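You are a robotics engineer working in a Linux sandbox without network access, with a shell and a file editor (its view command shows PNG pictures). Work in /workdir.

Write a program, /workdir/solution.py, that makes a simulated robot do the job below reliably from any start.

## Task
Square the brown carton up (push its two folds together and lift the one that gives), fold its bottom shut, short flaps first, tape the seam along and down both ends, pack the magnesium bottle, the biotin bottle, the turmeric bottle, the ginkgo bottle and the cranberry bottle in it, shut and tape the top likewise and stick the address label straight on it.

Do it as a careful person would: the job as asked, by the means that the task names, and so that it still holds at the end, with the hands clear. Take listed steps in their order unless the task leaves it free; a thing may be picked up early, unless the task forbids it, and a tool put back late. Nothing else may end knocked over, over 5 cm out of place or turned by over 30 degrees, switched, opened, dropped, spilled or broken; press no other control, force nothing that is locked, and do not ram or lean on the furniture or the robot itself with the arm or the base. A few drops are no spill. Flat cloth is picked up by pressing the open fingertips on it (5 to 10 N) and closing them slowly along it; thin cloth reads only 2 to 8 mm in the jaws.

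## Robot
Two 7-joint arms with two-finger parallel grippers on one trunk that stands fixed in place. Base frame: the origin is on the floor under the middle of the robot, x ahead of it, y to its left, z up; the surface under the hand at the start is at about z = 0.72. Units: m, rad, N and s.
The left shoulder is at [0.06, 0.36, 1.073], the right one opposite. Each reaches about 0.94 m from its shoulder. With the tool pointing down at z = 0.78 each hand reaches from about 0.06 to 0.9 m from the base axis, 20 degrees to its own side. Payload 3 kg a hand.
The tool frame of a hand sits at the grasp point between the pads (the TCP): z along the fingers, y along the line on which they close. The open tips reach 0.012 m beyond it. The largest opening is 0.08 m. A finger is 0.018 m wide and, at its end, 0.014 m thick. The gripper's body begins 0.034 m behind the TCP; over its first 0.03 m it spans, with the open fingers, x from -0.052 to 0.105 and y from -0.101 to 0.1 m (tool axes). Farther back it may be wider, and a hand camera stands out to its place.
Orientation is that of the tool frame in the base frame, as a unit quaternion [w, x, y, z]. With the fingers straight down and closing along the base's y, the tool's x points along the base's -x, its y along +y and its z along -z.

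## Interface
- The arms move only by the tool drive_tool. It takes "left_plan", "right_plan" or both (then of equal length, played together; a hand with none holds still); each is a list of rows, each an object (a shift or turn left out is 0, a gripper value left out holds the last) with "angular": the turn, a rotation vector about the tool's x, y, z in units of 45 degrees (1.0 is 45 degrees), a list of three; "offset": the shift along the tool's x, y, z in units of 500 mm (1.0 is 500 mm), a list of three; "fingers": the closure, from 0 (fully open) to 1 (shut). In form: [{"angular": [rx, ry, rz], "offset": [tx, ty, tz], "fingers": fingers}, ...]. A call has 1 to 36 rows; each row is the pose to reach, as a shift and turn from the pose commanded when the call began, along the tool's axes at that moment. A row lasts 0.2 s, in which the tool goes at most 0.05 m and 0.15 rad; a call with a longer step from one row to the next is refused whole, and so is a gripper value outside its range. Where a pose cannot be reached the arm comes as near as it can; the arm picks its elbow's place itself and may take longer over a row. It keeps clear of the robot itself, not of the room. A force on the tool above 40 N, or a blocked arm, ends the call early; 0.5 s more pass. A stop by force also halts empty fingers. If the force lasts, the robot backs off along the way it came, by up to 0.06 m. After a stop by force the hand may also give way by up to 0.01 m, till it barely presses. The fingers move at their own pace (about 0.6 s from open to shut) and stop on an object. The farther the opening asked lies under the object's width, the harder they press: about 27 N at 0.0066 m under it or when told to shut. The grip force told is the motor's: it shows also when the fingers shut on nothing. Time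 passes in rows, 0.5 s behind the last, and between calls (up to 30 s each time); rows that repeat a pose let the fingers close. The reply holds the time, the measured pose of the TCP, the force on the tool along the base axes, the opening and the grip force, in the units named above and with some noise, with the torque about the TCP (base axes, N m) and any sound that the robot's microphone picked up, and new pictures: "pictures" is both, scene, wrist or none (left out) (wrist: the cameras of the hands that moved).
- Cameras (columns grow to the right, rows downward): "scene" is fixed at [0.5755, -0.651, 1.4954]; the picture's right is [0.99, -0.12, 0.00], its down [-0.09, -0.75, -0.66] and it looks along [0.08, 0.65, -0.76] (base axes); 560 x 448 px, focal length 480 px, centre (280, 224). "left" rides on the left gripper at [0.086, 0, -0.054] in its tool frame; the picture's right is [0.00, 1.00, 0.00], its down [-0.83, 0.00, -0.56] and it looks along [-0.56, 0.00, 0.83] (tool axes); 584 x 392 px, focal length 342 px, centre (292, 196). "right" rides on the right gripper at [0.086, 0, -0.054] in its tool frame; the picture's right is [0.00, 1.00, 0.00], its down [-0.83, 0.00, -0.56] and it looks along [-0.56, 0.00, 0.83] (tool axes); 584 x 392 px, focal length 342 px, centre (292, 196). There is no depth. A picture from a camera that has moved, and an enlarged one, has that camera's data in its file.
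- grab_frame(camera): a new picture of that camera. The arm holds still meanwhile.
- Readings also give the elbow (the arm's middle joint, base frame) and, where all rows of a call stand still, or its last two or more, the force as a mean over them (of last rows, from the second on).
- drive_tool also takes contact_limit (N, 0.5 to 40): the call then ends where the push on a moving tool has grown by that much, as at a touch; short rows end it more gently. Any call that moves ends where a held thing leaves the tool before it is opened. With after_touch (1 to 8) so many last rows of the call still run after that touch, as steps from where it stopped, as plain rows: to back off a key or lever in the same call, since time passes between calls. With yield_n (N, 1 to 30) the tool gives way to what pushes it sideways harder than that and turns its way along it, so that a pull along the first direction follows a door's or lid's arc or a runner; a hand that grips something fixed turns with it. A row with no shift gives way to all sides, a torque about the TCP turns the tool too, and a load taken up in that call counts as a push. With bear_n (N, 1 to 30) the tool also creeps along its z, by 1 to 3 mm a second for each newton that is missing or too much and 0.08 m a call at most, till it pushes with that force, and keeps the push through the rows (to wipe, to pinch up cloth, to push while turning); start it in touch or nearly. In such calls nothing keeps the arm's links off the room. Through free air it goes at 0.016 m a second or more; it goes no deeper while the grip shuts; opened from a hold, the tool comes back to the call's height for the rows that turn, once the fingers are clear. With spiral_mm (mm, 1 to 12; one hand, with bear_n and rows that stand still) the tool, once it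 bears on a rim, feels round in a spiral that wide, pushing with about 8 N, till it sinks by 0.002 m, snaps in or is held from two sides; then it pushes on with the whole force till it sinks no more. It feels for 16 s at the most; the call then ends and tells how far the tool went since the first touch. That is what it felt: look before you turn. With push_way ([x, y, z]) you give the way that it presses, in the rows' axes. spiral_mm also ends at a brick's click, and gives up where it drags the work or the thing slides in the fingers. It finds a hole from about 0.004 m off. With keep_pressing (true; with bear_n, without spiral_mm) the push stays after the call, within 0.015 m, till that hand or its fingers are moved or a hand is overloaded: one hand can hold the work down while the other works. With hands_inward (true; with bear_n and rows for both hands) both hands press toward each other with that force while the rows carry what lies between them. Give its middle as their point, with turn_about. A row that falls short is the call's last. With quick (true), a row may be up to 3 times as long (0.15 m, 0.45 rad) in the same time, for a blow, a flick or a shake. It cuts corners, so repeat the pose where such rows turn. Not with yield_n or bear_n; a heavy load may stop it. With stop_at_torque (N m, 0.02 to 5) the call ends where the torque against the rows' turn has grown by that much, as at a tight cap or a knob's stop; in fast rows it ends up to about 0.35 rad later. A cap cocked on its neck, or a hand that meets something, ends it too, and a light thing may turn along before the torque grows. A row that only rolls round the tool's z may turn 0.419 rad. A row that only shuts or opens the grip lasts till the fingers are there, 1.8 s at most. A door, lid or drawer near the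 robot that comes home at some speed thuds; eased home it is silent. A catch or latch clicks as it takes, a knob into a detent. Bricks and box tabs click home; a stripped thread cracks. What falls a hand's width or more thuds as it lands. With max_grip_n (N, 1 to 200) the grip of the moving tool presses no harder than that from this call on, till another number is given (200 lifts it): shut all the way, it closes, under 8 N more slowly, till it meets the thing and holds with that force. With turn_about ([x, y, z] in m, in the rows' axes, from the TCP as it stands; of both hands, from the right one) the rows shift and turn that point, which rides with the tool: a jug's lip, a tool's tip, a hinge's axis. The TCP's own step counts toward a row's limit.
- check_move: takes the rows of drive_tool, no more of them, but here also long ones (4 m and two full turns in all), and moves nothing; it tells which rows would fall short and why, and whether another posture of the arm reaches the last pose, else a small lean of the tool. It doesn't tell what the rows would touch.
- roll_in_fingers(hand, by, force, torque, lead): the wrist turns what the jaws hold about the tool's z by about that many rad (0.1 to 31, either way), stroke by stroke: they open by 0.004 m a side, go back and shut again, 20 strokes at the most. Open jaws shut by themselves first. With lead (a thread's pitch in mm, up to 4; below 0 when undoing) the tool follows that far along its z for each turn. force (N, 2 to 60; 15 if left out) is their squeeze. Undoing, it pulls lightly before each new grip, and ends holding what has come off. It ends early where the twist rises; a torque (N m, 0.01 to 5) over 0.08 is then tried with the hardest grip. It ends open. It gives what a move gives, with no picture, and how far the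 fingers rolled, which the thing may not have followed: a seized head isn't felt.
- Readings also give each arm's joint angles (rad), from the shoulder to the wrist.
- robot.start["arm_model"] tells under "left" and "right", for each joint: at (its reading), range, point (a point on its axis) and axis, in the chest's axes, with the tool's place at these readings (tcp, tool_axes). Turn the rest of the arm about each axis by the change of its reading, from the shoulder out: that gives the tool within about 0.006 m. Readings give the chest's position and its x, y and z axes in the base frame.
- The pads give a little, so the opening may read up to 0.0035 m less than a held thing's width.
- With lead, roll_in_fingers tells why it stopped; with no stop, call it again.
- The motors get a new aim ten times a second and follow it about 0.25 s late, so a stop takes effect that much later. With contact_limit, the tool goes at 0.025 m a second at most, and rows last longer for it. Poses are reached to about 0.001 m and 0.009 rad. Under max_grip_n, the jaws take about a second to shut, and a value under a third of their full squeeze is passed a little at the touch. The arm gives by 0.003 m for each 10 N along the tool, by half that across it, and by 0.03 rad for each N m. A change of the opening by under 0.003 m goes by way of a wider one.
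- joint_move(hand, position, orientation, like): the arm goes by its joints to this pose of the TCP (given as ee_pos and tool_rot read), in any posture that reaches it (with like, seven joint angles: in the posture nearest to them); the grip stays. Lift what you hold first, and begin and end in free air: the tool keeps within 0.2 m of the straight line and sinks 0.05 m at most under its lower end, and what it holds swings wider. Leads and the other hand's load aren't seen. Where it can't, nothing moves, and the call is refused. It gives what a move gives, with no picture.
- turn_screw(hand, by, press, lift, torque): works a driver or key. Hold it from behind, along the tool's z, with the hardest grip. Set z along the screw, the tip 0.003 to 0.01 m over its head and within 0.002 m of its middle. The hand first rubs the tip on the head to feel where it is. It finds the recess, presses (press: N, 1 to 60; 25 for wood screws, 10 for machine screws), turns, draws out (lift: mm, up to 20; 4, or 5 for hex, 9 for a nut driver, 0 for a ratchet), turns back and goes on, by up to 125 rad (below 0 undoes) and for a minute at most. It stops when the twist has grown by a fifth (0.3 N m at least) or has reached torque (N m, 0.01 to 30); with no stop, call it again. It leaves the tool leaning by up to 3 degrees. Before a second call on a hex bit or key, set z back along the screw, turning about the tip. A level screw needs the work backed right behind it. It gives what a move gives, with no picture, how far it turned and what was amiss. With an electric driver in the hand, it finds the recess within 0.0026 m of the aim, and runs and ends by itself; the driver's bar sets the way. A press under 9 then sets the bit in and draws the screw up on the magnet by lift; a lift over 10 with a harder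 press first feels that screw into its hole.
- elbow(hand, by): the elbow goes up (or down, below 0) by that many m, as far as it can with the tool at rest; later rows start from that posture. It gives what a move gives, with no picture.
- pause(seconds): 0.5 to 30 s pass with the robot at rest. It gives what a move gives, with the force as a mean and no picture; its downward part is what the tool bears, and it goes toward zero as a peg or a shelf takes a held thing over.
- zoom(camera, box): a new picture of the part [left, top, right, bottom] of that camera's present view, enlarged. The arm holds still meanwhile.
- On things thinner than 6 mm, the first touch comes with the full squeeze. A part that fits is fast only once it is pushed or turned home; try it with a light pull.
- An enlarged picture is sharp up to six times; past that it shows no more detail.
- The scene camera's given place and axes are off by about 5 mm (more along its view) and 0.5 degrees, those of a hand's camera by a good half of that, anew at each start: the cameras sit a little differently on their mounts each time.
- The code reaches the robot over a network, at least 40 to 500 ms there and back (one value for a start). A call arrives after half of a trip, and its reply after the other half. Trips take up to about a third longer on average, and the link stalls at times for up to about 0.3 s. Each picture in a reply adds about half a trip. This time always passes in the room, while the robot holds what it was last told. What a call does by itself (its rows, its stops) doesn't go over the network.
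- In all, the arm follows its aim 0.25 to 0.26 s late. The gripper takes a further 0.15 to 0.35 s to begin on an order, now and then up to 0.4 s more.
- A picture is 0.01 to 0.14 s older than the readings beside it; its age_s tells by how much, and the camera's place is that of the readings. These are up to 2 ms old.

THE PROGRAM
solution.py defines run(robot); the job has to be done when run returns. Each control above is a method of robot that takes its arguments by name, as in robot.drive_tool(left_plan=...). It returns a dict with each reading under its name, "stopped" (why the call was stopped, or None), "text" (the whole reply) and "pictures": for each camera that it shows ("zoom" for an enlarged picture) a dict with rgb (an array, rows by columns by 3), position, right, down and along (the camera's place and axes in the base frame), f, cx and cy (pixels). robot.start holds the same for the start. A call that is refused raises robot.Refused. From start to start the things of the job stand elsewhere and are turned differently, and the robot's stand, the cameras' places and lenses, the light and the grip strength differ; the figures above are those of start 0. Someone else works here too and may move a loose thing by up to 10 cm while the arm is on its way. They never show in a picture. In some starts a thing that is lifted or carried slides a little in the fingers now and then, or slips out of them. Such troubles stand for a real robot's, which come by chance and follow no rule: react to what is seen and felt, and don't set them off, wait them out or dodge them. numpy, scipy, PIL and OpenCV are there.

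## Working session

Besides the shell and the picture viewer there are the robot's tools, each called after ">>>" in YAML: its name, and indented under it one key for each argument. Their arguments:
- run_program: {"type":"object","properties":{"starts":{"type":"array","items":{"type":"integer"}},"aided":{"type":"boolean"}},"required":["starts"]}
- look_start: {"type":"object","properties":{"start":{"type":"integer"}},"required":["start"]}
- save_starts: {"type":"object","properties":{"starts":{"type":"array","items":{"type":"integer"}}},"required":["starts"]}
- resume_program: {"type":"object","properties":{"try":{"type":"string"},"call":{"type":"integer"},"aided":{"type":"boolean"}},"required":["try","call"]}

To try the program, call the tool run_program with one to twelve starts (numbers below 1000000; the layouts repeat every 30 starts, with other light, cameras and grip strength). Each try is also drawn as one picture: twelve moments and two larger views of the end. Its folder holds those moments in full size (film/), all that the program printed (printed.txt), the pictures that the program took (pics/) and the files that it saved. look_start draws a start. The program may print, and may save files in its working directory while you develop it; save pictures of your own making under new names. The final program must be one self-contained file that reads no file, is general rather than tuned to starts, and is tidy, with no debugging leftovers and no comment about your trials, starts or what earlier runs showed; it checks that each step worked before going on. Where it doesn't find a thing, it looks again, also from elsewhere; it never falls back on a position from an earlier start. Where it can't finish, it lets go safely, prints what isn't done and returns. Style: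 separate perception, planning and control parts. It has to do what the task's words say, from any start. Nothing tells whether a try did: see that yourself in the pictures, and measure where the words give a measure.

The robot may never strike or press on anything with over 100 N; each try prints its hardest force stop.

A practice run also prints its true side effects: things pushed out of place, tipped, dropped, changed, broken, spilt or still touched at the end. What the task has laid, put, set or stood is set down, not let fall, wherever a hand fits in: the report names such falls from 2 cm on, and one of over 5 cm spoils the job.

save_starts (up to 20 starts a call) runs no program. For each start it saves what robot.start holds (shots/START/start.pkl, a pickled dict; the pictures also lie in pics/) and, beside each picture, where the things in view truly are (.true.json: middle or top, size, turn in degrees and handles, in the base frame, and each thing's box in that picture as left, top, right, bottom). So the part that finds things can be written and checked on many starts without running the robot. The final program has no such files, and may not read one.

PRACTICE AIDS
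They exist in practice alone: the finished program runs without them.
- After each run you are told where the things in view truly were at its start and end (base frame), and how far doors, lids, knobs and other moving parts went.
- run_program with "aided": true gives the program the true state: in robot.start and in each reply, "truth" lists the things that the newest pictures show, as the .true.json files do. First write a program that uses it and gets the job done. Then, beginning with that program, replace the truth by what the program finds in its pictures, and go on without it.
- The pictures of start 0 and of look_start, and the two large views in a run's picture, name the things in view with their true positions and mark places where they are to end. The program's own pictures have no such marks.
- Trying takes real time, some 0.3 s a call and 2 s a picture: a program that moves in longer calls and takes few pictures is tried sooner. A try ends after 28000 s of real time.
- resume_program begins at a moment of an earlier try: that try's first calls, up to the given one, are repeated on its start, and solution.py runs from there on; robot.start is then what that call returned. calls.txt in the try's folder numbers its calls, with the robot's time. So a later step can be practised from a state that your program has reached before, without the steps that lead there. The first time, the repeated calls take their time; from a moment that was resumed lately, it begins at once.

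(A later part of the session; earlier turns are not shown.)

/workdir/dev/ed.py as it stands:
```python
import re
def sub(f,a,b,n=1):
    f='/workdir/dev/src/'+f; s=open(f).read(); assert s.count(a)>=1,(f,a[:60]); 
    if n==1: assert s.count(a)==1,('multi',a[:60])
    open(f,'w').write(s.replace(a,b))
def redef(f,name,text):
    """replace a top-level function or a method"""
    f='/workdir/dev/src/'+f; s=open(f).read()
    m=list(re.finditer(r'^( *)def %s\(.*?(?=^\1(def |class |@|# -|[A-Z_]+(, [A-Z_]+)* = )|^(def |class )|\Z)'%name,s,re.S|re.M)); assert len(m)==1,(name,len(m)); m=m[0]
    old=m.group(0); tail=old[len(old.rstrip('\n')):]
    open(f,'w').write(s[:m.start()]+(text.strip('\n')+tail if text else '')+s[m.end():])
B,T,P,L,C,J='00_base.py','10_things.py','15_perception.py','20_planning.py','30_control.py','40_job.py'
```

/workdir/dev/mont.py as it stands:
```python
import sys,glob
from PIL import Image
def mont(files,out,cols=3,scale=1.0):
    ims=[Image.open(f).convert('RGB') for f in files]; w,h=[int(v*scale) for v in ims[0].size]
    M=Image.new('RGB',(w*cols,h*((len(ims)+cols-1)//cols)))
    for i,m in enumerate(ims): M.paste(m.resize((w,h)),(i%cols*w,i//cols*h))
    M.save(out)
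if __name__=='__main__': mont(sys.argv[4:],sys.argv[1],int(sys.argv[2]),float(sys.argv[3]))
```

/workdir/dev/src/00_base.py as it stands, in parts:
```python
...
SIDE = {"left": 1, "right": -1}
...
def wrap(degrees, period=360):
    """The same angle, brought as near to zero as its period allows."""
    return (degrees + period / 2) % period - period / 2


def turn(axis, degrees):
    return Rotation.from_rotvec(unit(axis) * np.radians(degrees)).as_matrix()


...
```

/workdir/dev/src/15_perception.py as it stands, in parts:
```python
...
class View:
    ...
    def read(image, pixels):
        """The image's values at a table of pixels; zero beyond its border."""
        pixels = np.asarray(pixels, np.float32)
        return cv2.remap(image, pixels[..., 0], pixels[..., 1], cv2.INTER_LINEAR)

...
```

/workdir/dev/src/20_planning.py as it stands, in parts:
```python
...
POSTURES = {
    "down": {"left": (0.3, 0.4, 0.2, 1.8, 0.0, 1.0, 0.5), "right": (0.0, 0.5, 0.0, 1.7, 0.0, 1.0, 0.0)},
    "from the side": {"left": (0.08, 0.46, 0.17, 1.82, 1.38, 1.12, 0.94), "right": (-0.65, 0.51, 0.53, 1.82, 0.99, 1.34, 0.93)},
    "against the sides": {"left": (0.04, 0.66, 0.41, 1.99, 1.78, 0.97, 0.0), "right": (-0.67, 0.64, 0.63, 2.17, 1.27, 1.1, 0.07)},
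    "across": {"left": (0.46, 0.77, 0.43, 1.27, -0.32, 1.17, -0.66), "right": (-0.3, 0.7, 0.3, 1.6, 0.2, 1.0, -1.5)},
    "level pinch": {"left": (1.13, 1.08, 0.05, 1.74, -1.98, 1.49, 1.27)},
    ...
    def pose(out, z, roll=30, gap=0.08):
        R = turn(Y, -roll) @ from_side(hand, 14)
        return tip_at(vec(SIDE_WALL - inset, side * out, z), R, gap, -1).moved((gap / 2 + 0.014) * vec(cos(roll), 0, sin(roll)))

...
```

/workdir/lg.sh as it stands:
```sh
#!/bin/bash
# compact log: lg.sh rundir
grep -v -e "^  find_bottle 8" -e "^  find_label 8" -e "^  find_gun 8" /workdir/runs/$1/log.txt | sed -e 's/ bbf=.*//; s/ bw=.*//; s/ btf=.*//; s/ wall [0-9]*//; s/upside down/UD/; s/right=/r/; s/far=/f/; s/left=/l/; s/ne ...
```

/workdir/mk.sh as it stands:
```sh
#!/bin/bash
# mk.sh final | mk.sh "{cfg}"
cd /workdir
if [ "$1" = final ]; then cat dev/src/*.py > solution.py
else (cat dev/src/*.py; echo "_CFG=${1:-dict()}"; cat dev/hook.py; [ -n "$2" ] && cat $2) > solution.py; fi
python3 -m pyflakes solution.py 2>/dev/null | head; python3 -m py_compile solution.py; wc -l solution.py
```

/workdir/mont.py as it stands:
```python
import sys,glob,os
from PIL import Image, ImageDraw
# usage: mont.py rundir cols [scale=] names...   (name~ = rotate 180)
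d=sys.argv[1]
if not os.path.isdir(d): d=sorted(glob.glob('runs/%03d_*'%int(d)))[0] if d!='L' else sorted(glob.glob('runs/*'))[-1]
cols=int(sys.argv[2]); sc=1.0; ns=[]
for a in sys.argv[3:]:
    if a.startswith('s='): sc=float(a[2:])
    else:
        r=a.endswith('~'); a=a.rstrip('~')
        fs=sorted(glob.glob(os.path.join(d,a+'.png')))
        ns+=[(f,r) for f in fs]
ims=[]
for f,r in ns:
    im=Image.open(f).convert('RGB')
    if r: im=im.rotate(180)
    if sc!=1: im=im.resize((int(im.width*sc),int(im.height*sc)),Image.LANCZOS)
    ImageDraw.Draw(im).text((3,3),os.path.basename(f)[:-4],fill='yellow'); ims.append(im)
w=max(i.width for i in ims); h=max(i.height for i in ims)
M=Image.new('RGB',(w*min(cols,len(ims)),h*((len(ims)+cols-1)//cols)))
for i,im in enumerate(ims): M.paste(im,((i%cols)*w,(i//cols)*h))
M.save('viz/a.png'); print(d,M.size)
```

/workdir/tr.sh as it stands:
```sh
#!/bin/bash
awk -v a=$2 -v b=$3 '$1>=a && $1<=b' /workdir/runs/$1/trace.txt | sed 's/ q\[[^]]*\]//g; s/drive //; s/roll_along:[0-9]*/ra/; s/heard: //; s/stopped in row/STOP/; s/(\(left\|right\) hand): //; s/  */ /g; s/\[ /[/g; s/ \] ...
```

```bash
cd /workdir; ./lg.sh 079_start55 130 | tail -22; ./tr.sh 079_start55 60 200 | tail -32 | head -12; grep -c . runs/079_start92/log.txt; ./lg.sh 079_start92 140 | tail -42
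```

```text
REFUSED come:1491 it found no way there; nothing moved
PRINT Trying again: it found no way there; nothing moved
  see 82 lying x=0.633 y=-0.112 yaw=0 c17 r0 f0 l0 n0 sup 0.96 err [-1. -0. -0.] -1
STEP square_up call 82 t=133
REFUSED come:1491 it found no way there; nothing moved
PRINT Trying again: it found no way there; nothing moved
  see 96 lying x=0.633 y=-0.112 yaw=0 c17 r0 f0 l0 n0 sup 0.96 err [-1. -0. -0.] -1
STEP square_up call 96 t=156
REFUSED come:1491 it found no way there; nothing moved
PRINT Trying again: it found no way there; nothing moved
  see 110 lying x=0.633 y=-0.112 yaw=0 c17 r0 f0 l0 n0 sup 0.96 err [-1. -0. -0.] -1
STEP square_up call 110 t=179
REFUSED come:1491 it found no way there; nothing moved
PRINT Trying again: it found no way there; nothing moved
  see 124 lying x=0.633 y=-0.112 yaw=1 c16 r0 f0 l0 n0 sup 0.96 err [-1. -1. -0.] -0
STEP square_up call 124 t=202
REFUSED come:1491 it found no way there; nothing moved
PRINT Trying again: it found no way there; nothing moved
  see 138 lying x=0.633 y=-0.111 yaw=1 c16 r0 f0 l0 n0 sup 0.96 err [-1. -0. -0.] -0
STEP square_up call 138 t=226
STOPPED by dev
END t=226 calls 138
101 166 pinch:1540 L [0.52 -0.146 0.722] F[0.1 -1. -0.4] g0.0030 | 
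102 168 withdraw:1532 L [0.52 -0.146 0.722] F[-0.2 -0.3 -0.8] g0.0303 | 
103 169 withdraw:1533 L [0.46 -0.146 0.723] F[0.7 -0.4 0.2] g0.0303 | 
104 171 withdraw:1534 L [0.462 -0.145 1.08] F[0.6 1.2 -0.6] g0.0303 | 
105 173 part_hands:1504 L [0.46 -0.053 1.079] F[-0.4 -0.9 -0.4] g0.0303 | 
106 176 joint come:1491 L [0.477 -0.027 1.102] F[-0.5 0.5 -0.3] g0.0303 | 
107 178 come:1492 L [0.476 -0.028 1.101] F[-0.5 0.2 -0.1] g0.0797 | 
108 179 come:1492 R [0.475 -0.342 1.101] F[-0.1 0.7 -0.6] g0.0797 | 
111 182 come:1492 R [0.483 -0.48 1.124] F[0. -0.4 0.] g0.0797 | 
112 185 joint come:1491 L [0.479 -0.147 1.08] F[0.4 -0.5 0.8] g0.0797 | 
113 187 come:1492 L [0.481 -0.147 0.721] F[0. 0.2 0.3] g0.0306 | 
114 189 pinch:1539 L [0.523 -0.147 0.723] F[-0.3 -0.1 0.] g0.0306 | 
62
  see 115 UD x=0.679 y=-0.131 yaw=-93 c87 r-2 f85 l26 n85 sup 0.91 err [-0. -1.  0.] 0
STEP fold_bottom_in call 115 t=214
  see 130 UD x=0.680 y=-0.132 yaw=-93 c88 r-2 f88 l44 n88 sup 0.93 err [ 0. -1.  0.] -0
STEP slide call 130 t=251
  see 144 UD x=0.655 y=-0.128 yaw=-180 c88 r0 f88 l42 n88 sup 0.93 err [-1. -1.  0.] 0
STEP fold_bottom_shut call 144 t=278
  see 160 UD x=0.655 y=-0.131 yaw=0 c88 r50 f88 l42 n88 sup 0.86 err [-1. -1.  0.] 0
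STEP seal call 160 t=313
  see 167 UD x=0.654 y=-0.131 yaw=1 c88 r90 f88 l89 n88 sup 0.92 err [-1.  2.  0.] -0
  find_gun 170 red tape gun x=0.762 y=-0.468 yaw=5 
  seat 178 {'aside': -0.0012, 'sink': 0.0007, 'pivot': 1.219} [-27.9  16.8   3.3]
  TEXT 180 hang_gun:1807 heard: thud stopped in row 28 (right hand): the held thing left the tool; the commanded pose is now the measured on
PRINT Trying again: stopped in row 28 (right hand): the held thing left the tool; the commanded pose is now the measured one
  see 191 UD x=0.644 y=-0.132 yaw=1 c88 r52 f88 l52 n88 sup 0.89 err [-2. -1.  0.] -0
STEP fetch_gun call 191 t=370
  find_gun 197 red tape gun x=0.863 y=-0.019 yaw=-107 
REFUSED come:1491 it found no way there; nothing moved
PRINT Trying again: it found no way there; nothing moved
  see 203 UD x=0.644 y=-0.132 yaw=1 c88 r52 f88 l52 n88 sup 0.87 err [-2. -1.  0.] 0
STEP fetch_gun call 203 t=388
  find_gun 209 red tape gun x=0.863 y=-0.019 yaw=-107 
REFUSED come:1491 it found no way there; nothing moved
PRINT Trying again: it found no way there; nothing moved
  see 215 UD x=0.644 y=-0.132 yaw=1 c88 r52 f88 l52 n88 sup 0.88 err [-2. -1.  0.] 0
STEP fetch_gun call 215 t=405
  find_gun 221 red tape gun x=0.864 y=-0.019 yaw=-107 
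REFUSED come:1491 it found no way there; nothing moved
PRINT Trying again: it found no way there; nothing moved
  see 227 UD x=0.644 y=-0.132 yaw=1 c88 r52 f88 l53 n88 sup 0.88 err [-1. -1.  0.] 0
STEP fetch_gun call 227 t=423
  find_gun 233 red tape gun x=0.863 y=-0.019 yaw=-107 
REFUSED come:1491 it found no way there; nothing moved
PRINT Trying again: it found no way there; nothing moved
  see 239 UD x=0.644 y=-0.132 yaw=1 c88 r52 f88 l52 n88 sup 0.89 err [-2. -1.  0.] -0
STEP fetch_gun call 239 t=440
  find_gun 245 red tape gun x=0.864 y=-0.019 yaw=-107 
REFUSED come:1491 it found no way there; nothing moved
PRINT Trying again: it found no way there; nothing moved
  see 251 UD x=0.644 y=-0.132 yaw=1 c88 r52 f88 l52 n88 sup 0.88 err [-1. -1.  0.] 0
STEP fetch_gun call 251 t=457
STOPPED by dev
END t=457 calls 251
```

```bash
cd /workdir; diff <(sed -n '/def come/,/def stand_by/p;/def repose/,/def picture/p;/def pinch(self/,/def let_go/p;/def look(self/,/def recognise/p' runs/076_start65/solution.py) <(sed -n '/def come/,/def stand_by/p;/def repose/,/def picture/p;/def pinch(self/,/def let_go/p;/def look(self/,/def recognise/p' solution.py); grep -n joint runs/076_start65/trace.txt | head -20 | cut -c1-150; echo;  grep -n joint runs/079_start55/trace.txt | head | cut -c1-150
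```

```text
6c6
<                                                like=list(POSTURES[posture][hand]))
---
>                                                like=joints_for(hand, posture, pose.R))
29a30
>             arms.rise(HIGH - 0.04, hand)
44:59 82 joint come:1414 L [ 0.629 -0.015  1.08 ] F[-0.2  0.5 -0.7] g0.0801 q[ 1.4  0.7 -1.1  1.5  0.7  1.3  1.7] | 
46:61 88 joint come:1414 R [ 0.627 -0.407  1.08 ] F[-0.6 -0.3  0. ] g0.0798 q[ 0.5  0.1 -0.7  2.   0.3  1.1  1.3] | 
66:81 116 joint come:1414 L [ 0.471 -0.064  1.102] F[-0.3  0.2 -0.4] g0.0000 q[ 0.3  0.1  0.5  1.9 -0.   1.1  0. ] | 
68:83 121 joint come:1414 R [ 0.471 -0.378  1.102] F[ 0.7 -0.1  0.4] g0.0000 q[-0.1 -0.5  0.   2.5  0.1  1.1 -0.9] | 
71:88 128 joint come:1414 L [ 0.473 -0.185  1.08 ] F[ 0.5 -0.4 -0.5] g0.0800 q[ 1.7  0.4 -0.6  2.  -1.7  1.1  0.8] | 
75:92 137 joint come:1414 R [ 0.624 -0.431  1.08 ] F[0.7 0.7 0.1] g0.0798 q[ 0.3  0.1 -0.4  2.   0.   1.1  1.4] | 
84:101 159 joint come:1414 R [ 0.482 -0.518  1.124] F[-0.3  0.5  0.6] g0.0001 q[ 0.7 -0.6 -1.   2.3 -0.3  1.2 -1.2] | 
93:113 179 joint come:1414 L [0.738 0.104 1.08 ] F[ 0.1 -0.7  1.2] g0.0797 q[-0.3  0.5  0.5  1.7  1.3  1.1  0.5] | 
95:115 184 joint come:1414 R [ 0.736 -0.355  1.081] F[-0.4 -0.1  0.4] g0.0800 q[-0.7  0.6  0.5  1.6  1.1  1.4  0.5] | 
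102:122 203 joint come:1414 L [0.52  0.029 1.15 ] F[-0.8 -0.7  0.2] g0.0642 q[ 0.8 -0.1 -0.2  2.   0.   1.1 -0.2] | 
104:124 207 joint come:1414 R [ 0.52 -0.28  1.15] F[-0.2  1.  -0.5] g0.0642 q[ 0.1 -0.4  0.   2.3  0.1  1.1 -0.7] | 
106:128 212 joint come:1414 L [0.72  0.112 1.079] F[-0.3 -0.5  0. ] g0.0803 q[-0.3  0.5  0.5  1.8  1.4  1.1  0.5] | 
108:130 216 joint come:1414 R [ 0.728 -0.347  1.08 ] F[-0.2  0.2  0.4] g0.0798 q[-0.7  0.6  0.6  1.6  1.1  1.4  0.5] | 
115:137 235 joint come:1414 L [0.508 0.035 1.149] F[ 0.8 -0.2 -0.1] g0.0639 q[ 0.9 -0.1 -0.3  2.  -0.   1.1 -0.1] | 
117:139 238 joint come:1414 R [ 0.508 -0.274  1.149] F[-0.1  0.8  0.3] g0.0641 q[ 0.1 -0.4  0.   2.3  0.1  1.1 -0.7] | 
119:143 243 joint come:1414 L [0.673 0.109 1.08 ] F[ 0.7  0.  -0.5] g0.0797 q[-0.3  0.3  0.5  2.   1.5  1.1  0.4] | 
121:145 247 joint come:1414 R [ 0.681 -0.35   1.08 ] F[ 1.   0.6 -0.4] g0.0801 q[-0.8  0.5  0.6  1.8  1.1  1.5  0.4] | 
128:152 267 joint come:1414 L [0.497 0.034 1.15 ] F[ 0.9  1.7 -0.1] g0.0638 q[ 0.9 -0.1 -0.3  2.1 -0.   1.1 -0.1] | 
130:154 270 joint come:1414 R [ 0.497 -0.276  1.149] F[-0.4  0.2  0.7] g0.0643 q[ 0.1 -0.4  0.   2.3  0.1  1.1 -0.7] | 
141:167 296 joint come:1414 L [0.5   0.032 1.149] F[-0.9 -0.3  0.1] g0.0302 q[ 0.9 -0.1 -0.2  2.1 -0.   1.1 -0.1] | 

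17:26 42 joint come:1491 L [0.634 0.022 1.08 ] F[ 0.  -0.4  0.1] g0.0802 q[0.4 0.3 0.1 1.6 0.1 1.1 2.1] | 
19:28 48 joint come:1491 R [ 0.634 -0.37   1.08 ] F[ 0.1  0.7 -0.8] g0.0799 q[-2.1 -1.5  1.1  1.8  1.5  2.1  0.8] | 
40:49 78 joint come:1491 L [ 0.477 -0.026  1.102] F[-0.2 -0.3  0.7] g0.0000 q[ 0.6  0.   0.2  2.   0.   1.1 -0. ] | 
42:51 85 joint come:1491 R [ 0.478 -0.339  1.102] F[-0.7 -0.4  0. ] g0.0000 q[ 1.  -0.7 -0.9  2.4 -0.5  1.2 -0.3] | 
45:56 92 joint come:1491 L [ 0.479 -0.147  1.081] F[ 1.4 -0.6 -0.3] g0.0800 q[ 1.7  0.3 -0.7  2.1 -1.8  1.1  0.9] | 
53:64 106 joint come:1491 L [ 0.477 -0.026  1.102] F[-0.4 -0.3  0. ] g0.0300 q[ 1.4  0.  -0.7  2.   0.   1.1 -0. ] | 
57:70 115 joint come:1491 L [ 0.479 -0.147  1.08 ] F[ 0.1  0.9 -1.3] g0.0801 q[ 1.7  0.3 -0.7  2.1 -1.8  1.1  0.9] | 
65:78 130 joint come:1491 L [ 0.476 -0.027  1.101] F[ 0.7  0.  -0.2] g0.0300 q[ 1.1  0.  -0.4  2.   0.   1.1 -0. ] | 
69:84 138 joint come:1491 L [ 0.479 -0.147  1.08 ] F[-0.2  0.3 -0.1] g0.0798 q[ 1.7  0.3 -0.7  2.1 -1.8  1.1  0.9] | 
77:92 153 joint come:1491 L [ 0.476 -0.027  1.101] F[-1.1  0.4 -0.4] g0.0303 q[ 1.4  0.  -0.7  2.   0.   1.1 -0. ] | 
```

```bash
cd /workdir; for d in runs/079_*; do echo $d $(tail -1 $d/log.txt) $(stat -c %y $d/log.txt | cut -c12-19); done; grep -n "yaw_of\|half_turn\|joints_for" dev/src/*.py; python3 dev/mont.py /tmp/m.png 2 1 runs/079_start92/v196.png runs/079_start92/v197.png 2>&1 | tail -1; ls runs/079_start92/v19*png;  ./tr.sh 079_start92 178 182 170
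```

```text
runs/079_start42 END t=284 calls 176 wall 266 03:12:37
runs/079_start44 END t=260 calls 137 wall 235 03:11:12
runs/079_start47 END t=272 calls 136 wall 229 03:11:36
runs/079_start50 END t=223 calls 138 wall 211 03:10:49
runs/079_start55 END t=226 calls 138 wall 208 03:11:40
runs/079_start90 END t=335 calls 175 wall 294 03:12:42
runs/079_start91 END t=242 calls 158 wall 215 03:11:23
runs/079_start92 END t=457 calls 251 wall 496 03:16:27
runs/079_start93 END t=304 calls 169 wall 274 03:12:46
runs/079_start94 END t=289 calls 176 wall 275 03:11:53
runs/079_start96 END t=259 calls 159 wall 227 03:11:32
runs/079_start97 END t=234 calls 136 wall 213 03:10:51
dev/src/20_planning.py:22:def yaw_of(R):
dev/src/20_planning.py:27:def half_turn(start, end):
dev/src/20_planning.py:29:    return turn(Z, (yaw_of(end) - yaw_of(start)) / 2) @ start
dev/src/20_planning.py:32:def joints_for(hand, posture, R):
dev/src/20_planning.py:34:    return (vec(*POSTURES[posture][hand]) + np.eye(7)[6] * np.radians(yaw_of(R)) * (posture == "down")).tolist()
dev/src/20_planning.py:87:def half_turned(carton):
dev/src/30_control.py:125:                                               like=joints_for(hand, posture, pose.R))
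dev/src/40_job.py:153:            self.carton = half_turned(carton) if standing and abs(wrap(carton["yaw"] + 45)) > 90 else carton
dev/src/40_job.py:443:                arms.move(right=[here._replace(p=vec(here.p[0], there.p[1], here.p[2])), there._replace(R=half_turn(here.R, there.R))])
dev/src/40_job.py:661:                turning = [Pose(vec(0.72, 0.13, CARRY_HEIGHT), R) for R in (half_turn(here.R, pose.R), pose.R)]
FileNotFoundError: [Errno 2] No such file or directory: 'runs/079_start92/v196.png'
runs/079_start92/v190.png
runs/079_start92/v191.png
runs/079_start92/v195.png
runs/079_start92/v197.png
179 347 take_gun:1739 R [0.739 -0.488 0.791] F[1. 0.8 -4.2] g0.0217 | 
180 354 hang_gun:1807 R [0.836 -0.131 1.035] F[-1.3 0.6 -0.6] g0.0000 | thud STOP 28 the held thing left the tool; the commanded pose is now the measured one
181 356 unload:1520 R [0.837 -0.131 1.035] F[-0.4 -0.2 -0.7] g0.0299 | 
182 357 withdraw:1533 R [0.838 -0.19 1.036] F[0.1 1. -0.2] g0.0299 | 
```

```bash
cd /workdir; cat > /tmp/e1.py <<'E'
exec(open('/workdir/dev/ed.py').read())
redef(L,'yaw_of','''
def wrist_turn(hand, R):
    """How far the last joint turns a hand that points down into this orientation; the two arms are mirror images."""
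    return wrap(SIDE[hand] * np.degrees(np.arctan2(-R[0, 1], R[1, 1])) + 70) - 70
''')
redef(L,'half_turn','''
def half_turn(hand, start, end):
    """The hand's orientation halfway through its turn about the vertical, going round the way that the wrist can."""
    return turn(Z, SIDE[hand] * (wrist_turn(hand, end) - wrist_turn(hand, start)) / 2) @ start
''')
redef(L,'joints_for','''
def joints_for(hand, posture, R):
    """The joint angles of a posture; pointing down, the last joint follows the hand's turn, short of its nearer stop."""
    *arm, wrist = POSTURES[posture][hand]
    return [*arm, float(min(wrist + np.radians(wrist_turn(hand, R)), 0.5)) if posture == "down" else wrist]
''')
sub(J,'half_turn(here.R, there.R)','half_turn("right", here.R, there.R)')
sub(J,'half_turn(here.R, pose.R)','half_turn("left", here.R, pose.R)')
E
python3 /tmp/e1.py; ./mk.sh "dict(maxtries=4,maxtrouble=4,bottle=(.17,(3,15),2),gun=(.3,(6,30),1))"; python3 dev/mont.py /tmp/m.png 2 1 runs/079_start92/v195.png runs/079_start92/v197.png
```

```text
2266 solution.py
```

View /tmp/m.png

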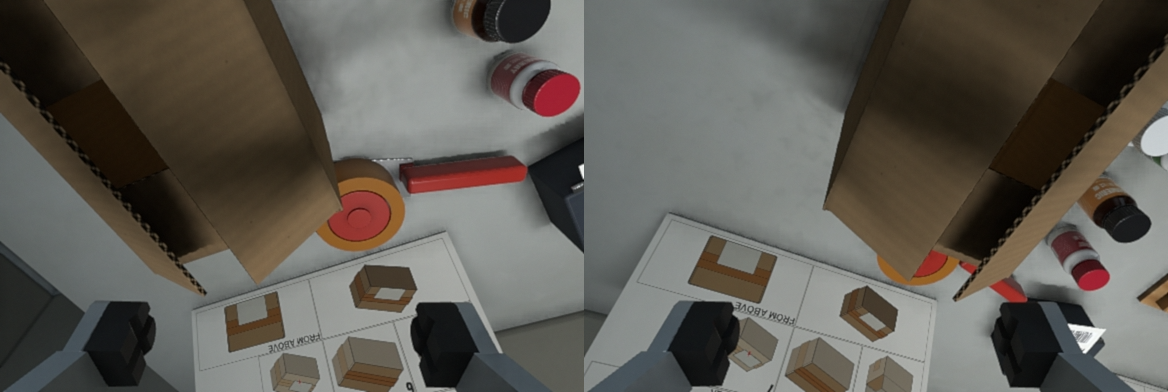

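>>> run_program:
  starts: [90,91,93,94,96,97,98,99,42,44,47,50]
  aided: true

```text
start 90: the program ran to its end; ended at 1131 s after 614 calls; force stops 0; side effects: none; picture: runs/080_start90/film.png
truly, at the start (base frame, m): brown carton middle [0.662, -0.082, 0.722], turned -72.0 degrees; magnesium bottle middle [0.618, 0.085, 0.764], turned -71.0 degrees; brown carton inside top [0.615, -0.097, 0.798], turned -72.0 degrees; biotin bottle middle [0.648, 0.242, 0.758], turned -137.0 degrees; turmeric bottle middle [0.72, 0.125, 0.763], turned -72.0 degrees; ginkgo bottle middle [0.73, 0.2, 0.761], turned -108.0 degrees; cranberry bottle middle [0.831, 0.089, 0.762], turned -123.0 degrees; address label middle [0.89, 0.228, 0.795], turned -87.0 degrees; brown carton back bottom flap middle [0.619, -0.253, 0.731], turned to 0.0 degrees (shut 90.0, open 0.0); brown carton back wall middle [0.709, -0.224, 0.731], turned to 178.0 degrees (shut 90.0, open 0.0); brown carton front bottom flap middle [0.573, -0.111, 0.722], turned to 0.0 degrees (shut 90.0, open 0.0); brown carton left bottom flap middle [0.567, -0.081, 0.728], turned to 0.0 degrees (shut 90.0, open 0.0); brown carton back top flap middle [0.798, -0.195, 0.731], turned to 0.0 degrees (shut 90.0, open 0.0); red tape gun middle [0.793, -0.419, 0.749], turned 5.0 degrees; brown carton left wall middle [0.653, -0.053, 0.728], turned to 2.0 degrees (shut 90.0, open 0.0); brown carton front top flap middle [0.751, -0.053, 0.722], turned to 0.0 degrees (shut 90.0, open 0.0)
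truly, at the end (base frame, m): brown carton middle [0.648, -0.032, 0.851], turned -176.0 degrees; magnesium bottle middle [0.618, 0.085, 0.764], turned -71.0 degrees; brown carton inside top [0.652, -0.109, 0.901], turned -176.0 degrees; biotin bottle middle [0.648, 0.242, 0.758], turned -137.0 degrees; turmeric bottle middle [0.72, 0.125, 0.763], turned -72.0 degrees; ginkgo bottle middle [0.73, 0.2, 0.761], turned -108.0 degrees; cranberry bottle middle [0.649, 0.159, 0.762], turned -123.0 degrees; address label middle [0.89, 0.228, 0.795], turned -87.0 degrees; brown carton right bottom flap middle [0.582, -0.114, 0.903], turned to 89.8 degrees (shut 90.0, open 0.0); brown carton front bottom flap middle [0.65, -0.07, 0.907], turned to 90.1 degrees (shut 90.0, open 0.0); brown carton back bottom flap middle [0.652, -0.148, 0.907], turned to 89.9 degrees (shut 90.0, open 0.0); brown carton right wall middle [0.544, -0.116, 0.851], turned to 88.6 degrees (shut 90.0, open 0.0); brown carton back wall middle [0.654, -0.186, 0.851], turned to 91.4 degrees (shut 90.0, open 0.0); brown carton right top flap middle [0.544, -0.116, 0.762], turned to -0.0 degrees (shut 90.0, open 0.0); brown carton left wall middle [0.757, -0.102, 0.851], turned to 88.6 degrees (shut 90.0, open 0.0); brown carton front top flap middle [0.648, -0.033, 0.758], turned to 1.7 degrees (shut 90.0, open 0.0)
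truly, parts that move: brown carton back bottom flap turns from 90 (shut) to 0 (open) degrees: 0 at the start, -1.4 to 90.2 on the way, 89.9 at the end; brown carton back wall turns from 90 (shut) to 0 (open) degrees: 178 at the start, 45 to 178 on the way, 91.4 at the end; brown carton front bottom flap turns from 90 (shut) to 0 (open) degrees: 0 at the start, -1.4 to 90.3 on the way, 90.1 at the end; brown carton left bottom flap turns from 90 (shut) to 0 (open) degrees: 0 at the start, 0 to 91.5 on the way, 89.8 at the end; brown carton back top flap turns from 90 (shut) to 0 (open) degrees: 0 at the start, -1.8 to 2.1 on the way, 1.1 at the end; brown carton left wall turns from 90 (shut) to 0 (open) degrees: 2 at the start, 2 to 89.1 on the way, 88.6 at the end; brown carton front top flap turns from 90 (shut) to 0 (open) degrees: 0 at the start, 0 to 3.2 on the way, 1.7 at the end; brown carton left top flap turns from 90 (shut) to 0 (open) degrees: 0 at the start, 0 to 0 on the way, 0 at the end
The bottom has no tape down the far end
The bottom has no tape down the far end
The bottom has no tape down the far end
Trying again: the tape gun has turned in the fingers

start 91: the program ran to its end; ended at 953 s after 600 calls; force stops 0; side effects: none; picture: runs/080_start91/film.png
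truly, at the start (base frame, m): brown carton middle [0.7, -0.036, 0.722], turned -96.0 degrees; magnesium bottle middle [0.602, 0.129, 0.764], turned -65.0 degrees; brown carton inside top [0.651, -0.031, 0.798], turned -96.0 degrees; biotin bottle middle [0.653, 0.239, 0.758], turned -87.0 degrees; turmeric bottle middle [0.703, 0.132, 0.763], turned -60.0 degrees; ginkgo bottle middle [0.759, 0.24, 0.761], turned -113.0 degrees; cranberry bottle middle [0.821, 0.166, 0.762], turned -101.0 degrees; address label middle [0.936, 0.211, 0.795], turned -115.0 degrees; brown carton back bottom flap middle [0.591, -0.176, 0.731], turned to 0.0 degrees (shut 90.0, open 0.0); brown carton front bottom flap middle [0.607, -0.026, 0.722], turned to 0.0 degrees (shut 90.0, open 0.0); display hook middle [0.721, 0.363, 0.755], turned -90.0 degrees; brown carton left bottom flap middle [0.614, 0.003, 0.728], turned to 0.0 degrees (shut 90.0, open 0.0); brown carton back wall middle [0.685, -0.185, 0.731], turned to 178.0 degrees (shut 90.0, open 0.0); display hook middle [0.721, 0.415, 0.755], turned -90.0 degrees; brown carton left wall middle [0.704, -0.006, 0.728], turned to 2.0 degrees (shut 90.0, open 0.0); stand post middle [0.815, 0.375, 0.809], turned -90.0 degrees
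truly, at the end (base frame, m): brown carton middle [0.625, -0.047, 0.777], turned 1.0 degrees; address label middle [0.62, -0.151, 0.835], turned -90.0 degrees; brown carton left top flap middle [0.56, -0.123, 0.829], turned to 89.9 degrees (shut 90.0, open 0.0); brown carton front top flap middle [0.625, -0.085, 0.833], turned to 90.2 degrees (shut 90.0, open 0.0); brown carton back top flap middle [0.632, -0.162, 0.833], turned to 90.1 degrees (shut 90.0, open 0.0); brown carton left wall middle [0.522, -0.125, 0.777], turned to 87.6 degrees (shut 90.0, open 0.0); brown carton back wall middle [0.633, -0.2, 0.777], turned to 92.4 degrees (shut 90.0, open 0.0); brown carton right top flap middle [0.698, -0.124, 0.829], turned to 89.9 degrees (shut 90.0, open 0.0); brown carton right wall middle [0.736, -0.122, 0.777], turned to 87.6 degrees (shut 90.0, open 0.0)
truly, parts that move: brown carton back bottom flap turns from 90 (shut) to 0 (open) degrees: 0 at the start, -1.5 to 90.3 on the way, 90 at the end; brown carton front bottom flap turns from 90 (shut) to 0 (open) degrees: 0 at the start, -1.5 to 90.3 on the way, 90 at the end; brown carton left bottom flap turns from 90 (shut) to 0 (open) degrees: 0 at the start, 0 to 90.5 on the way, 89.7 at the end; brown carton back wall turns from 90 (shut) to 0 (open) degrees: 178 at the start, 45 to 178 on the way, 92.4 at the end; brown carton left wall turns from 90 (shut) to 0 (open) degrees: 2 at the start, 2 to 87.7 on the way, 87.6 at the end; brown carton back top flap turns from 90 (shut) to 0 (open) degrees: 0 at the start, -157.8 to 90.6 on the way, 90.1 at the end; brown carton left top flap turns from 90 (shut) to 0 (open) degrees: 0 at the start, 0 to 101.1 on the way, 89.9 at the end; brown carton front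 top flap turns from 90 (shut) to 0 (open) degrees: 0 at the start, -161.4 to 90.3 on the way, 90.2 at the end
Trying again: injected
The carton is packed, taped and labelled.

start 93: the program ran to its end; ended at 94 s after 65 calls; force stops 0; side effects: none; picture: runs/080_start93/film.png
truly, at the start (base frame, m): brown carton middle [0.701, -0.097, 0.722], turned -100.0 degrees; magnesium bottle middle [0.617, 0.143, 0.764], turned -88.0 degrees; brown carton inside top [0.652, -0.088, 0.798], turned -100.0 degrees; biotin bottle middle [0.625, 0.22, 0.758], turned -115.0 degrees; turmeric bottle middle [0.733, 0.113, 0.763], turned -68.0 degrees; ginkgo bottle middle [0.73, 0.216, 0.761], turned -88.0 degrees; cranberry bottle middle [0.838, 0.04, 0.762], turned -92.0 degrees; address label middle [0.936, 0.243, 0.795], turned -58.0 degrees; brown carton back bottom flap middle [0.584, -0.229, 0.731], turned to 0.0 degrees (shut 90.0, open 0.0); brown carton front bottom flap middle [0.609, -0.081, 0.722], turned to 0.0 degrees (shut 90.0, open 0.0); brown carton left bottom flap middle [0.618, -0.052, 0.728], turned to 0.0 degrees (shut 90.0, open 0.0); brown carton back wall middle [0.677, -0.244, 0.731], turned to 178.0 degrees (shut 90.0, open 0.0); brown carton left wall middle [0.706, -0.067, 0.728], turned to 2.0 degrees (shut 90.0, open 0.0); brown carton back top flap middle [0.769, -0.26, 0.731], turned to 0.0 degrees (shut 90.0, open 0.0); brown carton left top flap middle [0.795, -0.082, 0.728], turned to 0.0 degrees (shut 90.0, open 0.0); brown carton front top flap middle [0.794, -0.112, 0.722], turned to 0.0 degrees (shut 90.0, open 0.0)
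truly, at the end (base frame, m): brown carton middle [0.701, -0.097, 0.722], turned -100.0 degrees; magnesium bottle middle [0.617, 0.143, 0.764], turned -88.0 degrees; brown carton inside top [0.652, -0.088, 0.798], turned -100.0 degrees; biotin bottle middle [0.625, 0.22, 0.758], turned -115.0 degrees; turmeric bottle middle [0.733, 0.113, 0.763], turned -68.0 degrees; ginkgo bottle middle [0.73, 0.216, 0.761], turned -88.0 degrees; cranberry bottle middle [0.882, 0.01, 0.762], turned -90.0 degrees; address label middle [0.936, 0.243, 0.795], turned -58.0 degrees; brown carton left bottom flap middle [0.618, -0.052, 0.728], turned to 0.0 degrees (shut 90.0, open 0.0); brown carton right bottom flap middle [0.583, -0.259, 0.724], turned to -0.0 degrees (shut 90.0, open 0.0); brown carton back bottom flap middle [0.584, -0.229, 0.731], turned to 0.0 degrees (shut 90.0, open 0.0); brown carton front bottom flap middle [0.609, -0.081, 0.722], turned to 0.0 degrees (shut 90.0, open 0.0); brown carton right wall middle [0.672, -0.274, 0.724], turned to 2.0 degrees (shut 90.0, open 0.0); brown carton back wall middle [0.677, -0.244, 0.731], turned to 178.0 degrees (shut 90.0, open 0.0); brown carton left wall middle [0.706, -0.067, 0.728], turned to 2.0 degrees (shut 90.0, open 0.0); brown carton back top flap middle [0.769, -0.26, 0.731], turned to 0.0 degrees (shut 90.0, open 0.0)
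truly, parts that move: brown carton back bottom flap turns from 90 (shut) to 0 (open) degrees: 0 at the start, 0 to 0 on the way, 0 at the end; brown carton front bottom flap turns from 90 (shut) to 0 (open) degrees: 0 at the start, 0 to 0 on the way, 0 at the end; brown carton left bottom flap turns from 90 (shut) to 0 (open) degrees: 0 at the start, 0 to 0 on the way, 0 at the end; brown carton back wall turns from 90 (shut) to 0 (open) degrees: 178 at the start, 178 to 178 on the way, 178 at the end; brown carton left wall turns from 90 (shut) to 0 (open) degrees: 2 at the start, 2 to 2 on the way, 2 at the end; brown carton back top flap turns from 90 (shut) to 0 (open) degrees: 0 at the start, 0 to 0 on the way, 0 at the end; brown carton left top flap turns from 90 (shut) to 0 (open) degrees: 0 at the start, 0 to 0 on the way, 0 at the end; brown carton front top flap turns from 90 (shut) to 0 (open) degrees: 0 at the start, 0 to 0 on the way, 0 at the end
Trying again: the fingers did not catch the cranberry bottle
Trying again: it found no way there; nothing moved
Trying again: it found no way there; nothing moved
Trying again: it found no way there; nothing moved
Trying again: it found no way there; nothing moved

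start 94: the program ran to its end; ended at 1646 s after 1003 calls; force stops 0; side effects: none; picture: runs/080_start94/film.png
truly, at the start (base frame, m): brown carton middle [0.692, -0.09, 0.722], turned -70.0 degrees; magnesium bottle middle [0.6, 0.132, 0.764], turned -85.0 degrees; brown carton inside top [0.646, -0.107, 0.798], turned -70.0 degrees; biotin bottle middle [0.628, 0.218, 0.758], turned -108.0 degrees; turmeric bottle middle [0.716, 0.114, 0.763], turned -73.0 degrees; ginkgo bottle middle [0.747, 0.254, 0.761], turned -74.0 degrees; cranberry bottle middle [0.834, 0.028, 0.762], turned -78.0 degrees; address label middle [0.929, 0.211, 0.795], turned -79.0 degrees; brown carton back bottom flap middle [0.656, -0.263, 0.731], turned to 0.0 degrees (shut 90.0, open 0.0); brown carton front bottom flap middle [0.604, -0.122, 0.722], turned to 0.0 degrees (shut 90.0, open 0.0); brown carton right bottom flap middle [0.67, -0.29, 0.724], turned to -0.0 degrees (shut 90.0, open 0.0); brown carton left bottom flap middle [0.598, -0.092, 0.728], turned to 0.0 degrees (shut 90.0, open 0.0); brown carton back wall middle [0.744, -0.23, 0.731], turned to 178.0 degrees (shut 90.0, open 0.0); brown carton left wall middle [0.682, -0.061, 0.728], turned to 2.0 degrees (shut 90.0, open 0.0); display hook middle [0.721, 0.363, 0.755], turned -90.0 degrees; brown carton back top flap middle [0.832, -0.198, 0.731], turned to 0.0 degrees (shut 90.0, open 0.0)
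truly, at the end (base frame, m): brown carton middle [0.625, -0.049, 0.777], turned -2.0 degrees; magnesium bottle middle [0.626, -0.125, 0.768], turned -87.0 degrees; biotin bottle middle [0.575, -0.157, 0.765], turned -111.0 degrees; turmeric bottle middle [0.576, -0.098, 0.77], turned -75.0 degrees; ginkgo bottle middle [0.67, -0.154, 0.768], turned -78.0 degrees; cranberry bottle middle [0.744, 0.188, 0.742], turned 109.0 degrees; address label middle [0.929, 0.211, 0.795], turned -79.0 degrees; brown carton left top flap middle [0.519, -0.122, 0.867], turned to 0.0 degrees (shut 90.0, open 0.0); brown carton back top flap middle [0.624, -0.241, 0.836], turned to -86.0 degrees (shut 90.0, open 0.0); brown carton front top flap middle [0.627, -0.011, 0.835], turned to -86.5 degrees (shut 90.0, open 0.0); brown carton left wall middle [0.519, -0.122, 0.777], turned to 87.4 degrees (shut 90.0, open 0.0); brown carton back wall middle [0.626, -0.203, 0.777], turned to 92.6 degrees (shut 90.0, open 0.0); brown carton right top flap middle [0.732, -0.13, 0.867], turned to -0.0 degrees (shut 90.0, open 0.0); brown carton left bottom flap middle [0.557, -0.121, 0.725], turned to 89.7 degrees (shut 90.0, open 0.0); brown carton back bottom flap middle [0.627, -0.165, 0.722], turned to 90.0 degrees (shut 90.0, open 0.0); brown carton front bottom flap middle [0.624, -0.087, 0.722], turned to 90.0 degrees (shut 90.0, open 0.0)
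truly, parts that move: brown carton back bottom flap turns from 90 (shut) to 0 (open) degrees: 0 at the start, -1.5 to 90.3 on the way, 90 at the end; brown carton front bottom flap turns from 90 (shut) to 0 (open) degrees: 0 at the start, -1.5 to 90.3 on the way, 90 at the end; brown carton right bottom flap turns from 90 (shut) to 0 (open) degrees: -0 at the start, -0 to 92.6 on the way, 89.7 at the end; brown carton left bottom flap turns from 90 (shut) to 0 (open) degrees: 0 at the start, 0 to 91.9 on the way, 89.7 at the end; brown carton back wall turns from 90 (shut) to 0 (open) degrees: 178 at the start, 45 to 178 on the way, 92.6 at the end; brown carton left wall turns from 90 (shut) to 0 (open) degrees: 2 at the start, 2 to 135 on the way, 87.4 at the end; brown carton back top flap turns from 90 (shut) to 0 (open) degrees: 0 at the start, -158.7 to 2.5 on the way, -86 at the end; brown carton left top flap turns from 90 (shut) to 0 (open) degrees: 0 at the start, 0 to 0 on the way, 0 at the end
The bottom has no tape down the far end
The bottom has no tape down the far end
Trying again: injected
Trying again: injected

start 96: the program ran to its end; ended at 1012 s after 573 calls; force stops 0; side effects: none; picture: runs/080_start96/film.png
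truly, at the start (base frame, m): brown carton middle [0.685, -0.04, 0.722], turned -89.0 degrees; magnesium bottle middle [0.606, 0.142, 0.764], turned -87.0 degrees; brown carton inside top [0.636, -0.041, 0.798], turned -89.0 degrees; biotin bottle middle [0.669, 0.266, 0.758], turned -89.0 degrees; turmeric bottle middle [0.723, 0.12, 0.763], turned -66.0 degrees; ginkgo bottle middle [0.744, 0.243, 0.761], turned -76.0 degrees; cranberry bottle middle [0.825, 0.176, 0.762], turned -101.0 degrees; address label middle [0.941, 0.172, 0.795], turned -98.0 degrees; brown carton back wall middle [0.689, -0.189, 0.731], turned to 178.0 degrees (shut 90.0, open 0.0); brown carton back bottom flap middle [0.595, -0.192, 0.731], turned to 0.0 degrees (shut 90.0, open 0.0); brown carton right wall middle [0.69, -0.22, 0.724], turned to 2.0 degrees (shut 90.0, open 0.0); brown carton right bottom flap middle [0.6, -0.222, 0.724], turned to -0.0 degrees (shut 90.0, open 0.0); brown carton back top flap middle [0.783, -0.187, 0.731], turned to 0.0 degrees (shut 90.0, open 0.0); brown carton left wall middle [0.685, -0.01, 0.728], turned to 2.0 degrees (shut 90.0, open 0.0); brown carton front bottom flap middle [0.592, -0.042, 0.722], turned to 0.0 degrees (shut 90.0, open 0.0); display hook middle [0.721, 0.363, 0.755], turned -90.0 degrees
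truly, at the end (base frame, m): brown carton middle [0.626, -0.042, 0.777], turned -1.0 degrees; address label middle [0.617, -0.15, 0.835], turned -91.0 degrees; brown carton left top flap middle [0.559, -0.117, 0.829], turned to 89.8 degrees (shut 90.0, open 0.0); brown carton front top flap middle [0.625, -0.08, 0.833], turned to 90.2 degrees (shut 90.0, open 0.0); brown carton back top flap middle [0.63, -0.158, 0.833], turned to 90.1 degrees (shut 90.0, open 0.0); brown carton left wall middle [0.521, -0.118, 0.777], turned to 87.7 degrees (shut 90.0, open 0.0); brown carton back wall middle [0.63, -0.196, 0.777], turned to 92.3 degrees (shut 90.0, open 0.0); brown carton right top flap middle [0.697, -0.121, 0.829], turned to 89.8 degrees (shut 90.0, open 0.0); brown carton right wall middle [0.735, -0.12, 0.777], turned to 87.7 degrees (shut 90.0, open 0.0)
truly, parts that move: brown carton back wall turns from 90 (shut) to 0 (open) degrees: 178 at the start, 45 to 178 on the way, 92.3 at the end; brown carton back bottom flap turns from 90 (shut) to 0 (open) degrees: 0 at the start, -1.4 to 90.3 on the way, 90 at the end; brown carton right wall turns from 90 (shut) to 0 (open) degrees: 2 at the start, 2 to 135 on the way, 87.7 at the end; brown carton right bottom flap turns from 90 (shut) to 0 (open) degrees: -0 at the start, -0 to 91.8 on the way, 89.7 at the end; brown carton back top flap turns from 90 (shut) to 0 (open) degrees: 0 at the start, -160.8 to 90.7 on the way, 90.1 at the end; brown carton left wall turns from 90 (shut) to 0 (open) degrees: 2 at the start, 2 to 87.8 on the way, 87.7 at the end; brown carton front bottom flap turns from 90 (shut) to 0 (open) degrees: 0 at the start, -1.5 to 90.3 on the way, 90 at the end; brown carton left bottom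 flap turns from 90 (shut) to 0 (open) degrees: 0 at the start, 0 to 91 on the way, 89.7 at the end
Trying again: the fingers did not catch the biotin bottle
The carton is packed, taped and labelled.

start 97: the program ran to its end; ended at 823 s after 468 calls; force stops 0; side effects: order turmeric was dropped, not set down; turmeric bottle was let fall 8 cm into its place; picture: runs/080_start97/film.png
truly, at the start (base frame, m): brown carton middle [0.744, -0.03, 0.722], turned -93.0 degrees; magnesium bottle middle [0.607, 0.13, 0.764], turned -75.0 degrees; brown carton inside top [0.694, -0.027, 0.798], turned -93.0 degrees; biotin bottle middle [0.685, 0.232, 0.758], turned -102.0 degrees; turmeric bottle middle [0.7, 0.128, 0.763], turned -59.0 degrees; ginkgo bottle middle [0.766, 0.242, 0.761], turned -114.0 degrees; cranberry bottle middle [0.824, 0.147, 0.762], turned -115.0 degrees; address label middle [0.935, 0.201, 0.795], turned -80.0 degrees; brown carton back bottom flap middle [0.643, -0.175, 0.731], turned to 0.0 degrees (shut 90.0, open 0.0); brown carton back wall middle [0.737, -0.179, 0.731], turned to 178.0 degrees (shut 90.0, open 0.0); brown carton front bottom flap middle [0.65, -0.025, 0.722], turned to 0.0 degrees (shut 90.0, open 0.0); brown carton left bottom flap middle [0.655, 0.005, 0.728], turned to 0.0 degrees (shut 90.0, open 0.0); brown carton back top flap middle [0.83, -0.184, 0.731], turned to 0.0 degrees (shut 90.0, open 0.0); brown carton left wall middle [0.745, 0.0, 0.728], turned to 2.0 degrees (shut 90.0, open 0.0); display hook middle [0.721, 0.363, 0.755], turned -90.0 degrees; display hook middle [0.721, 0.415, 0.755], turned -90.0 degrees
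truly, at the end (base frame, m): brown carton middle [0.623, -0.044, 0.777], turned 0.0 degrees; magnesium bottle middle [0.626, -0.119, 0.767], turned -75.0 degrees; brown carton inside top [0.624, -0.121, 0.728], turned 0.0 degrees; biotin bottle middle [0.575, -0.15, 0.765], turned -103.0 degrees; turmeric bottle middle [0.575, -0.086, 0.77], turned -60.0 degrees; ginkgo bottle middle [0.766, 0.242, 0.761], turned -114.0 degrees; cranberry bottle middle [0.824, 0.147, 0.762], turned -115.0 degrees; address label middle [0.935, 0.201, 0.795], turned -80.0 degrees; brown carton left top flap middle [0.519, -0.122, 0.867], turned to 0.1 degrees (shut 90.0, open 0.0); brown carton front top flap middle [0.623, -0.006, 0.835], turned to -87.3 degrees (shut 90.0, open 0.0); brown carton back top flap middle [0.629, -0.236, 0.835], turned to -86.4 degrees (shut 90.0, open 0.0); brown carton left wall middle [0.519, -0.122, 0.777], turned to 88.2 degrees (shut 90.0, open 0.0); brown carton back wall middle [0.628, -0.198, 0.777], turned to 91.8 degrees (shut 90.0, open 0.0); brown carton right top flap middle [0.733, -0.12, 0.867], turned to -0.0 degrees (shut 90.0, open 0.0); brown carton left bottom flap middle [0.557, -0.12, 0.725], turned to 89.7 degrees (shut 90.0, open 0.0); brown carton front bottom flap middle [0.623, -0.082, 0.722], turned to 90.0 degrees (shut 90.0, open 0.0)
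truly, parts that move: brown carton back bottom flap turns from 90 (shut) to 0 (open) degrees: 0 at the start, -1.5 to 90.3 on the way, 90 at the end; brown carton back wall turns from 90 (shut) to 0 (open) degrees: 178 at the start, 45 to 178 on the way, 91.8 at the end; brown carton front bottom flap turns from 90 (shut) to 0 (open) degrees: 0 at the start, -1.5 to 90.3 on the way, 90 at the end; brown carton left bottom flap turns from 90 (shut) to 0 (open) degrees: 0 at the start, 0 to 91.2 on the way, 89.7 at the end; brown carton back top flap turns from 90 (shut) to 0 (open) degrees: 0 at the start, -162.6 to 3.1 on the way, -86.4 at the end; brown carton left wall turns from 90 (shut) to 0 (open) degrees: 2 at the start, 2 to 88.3 on the way, 88.2 at the end; brown carton left top flap turns from 90 (shut) to 0 (open) degrees: 0 at the start, 0 to 0.1 on the way, 0.1 at the end; brown carton front top flap turns from 90 (shut) to 0 (open) degrees: 0 at the start, -163.5 to 2 on the way, -87.3 at the end
Trying again: the fingers did not catch the biotin bottle
Trying again: injected
Trying again: the fingers did not catch the turmeric bottle
Trying again: the fingers did not catch the turmeric bottle
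Trying again: the fingers did not catch the turmeric bottle

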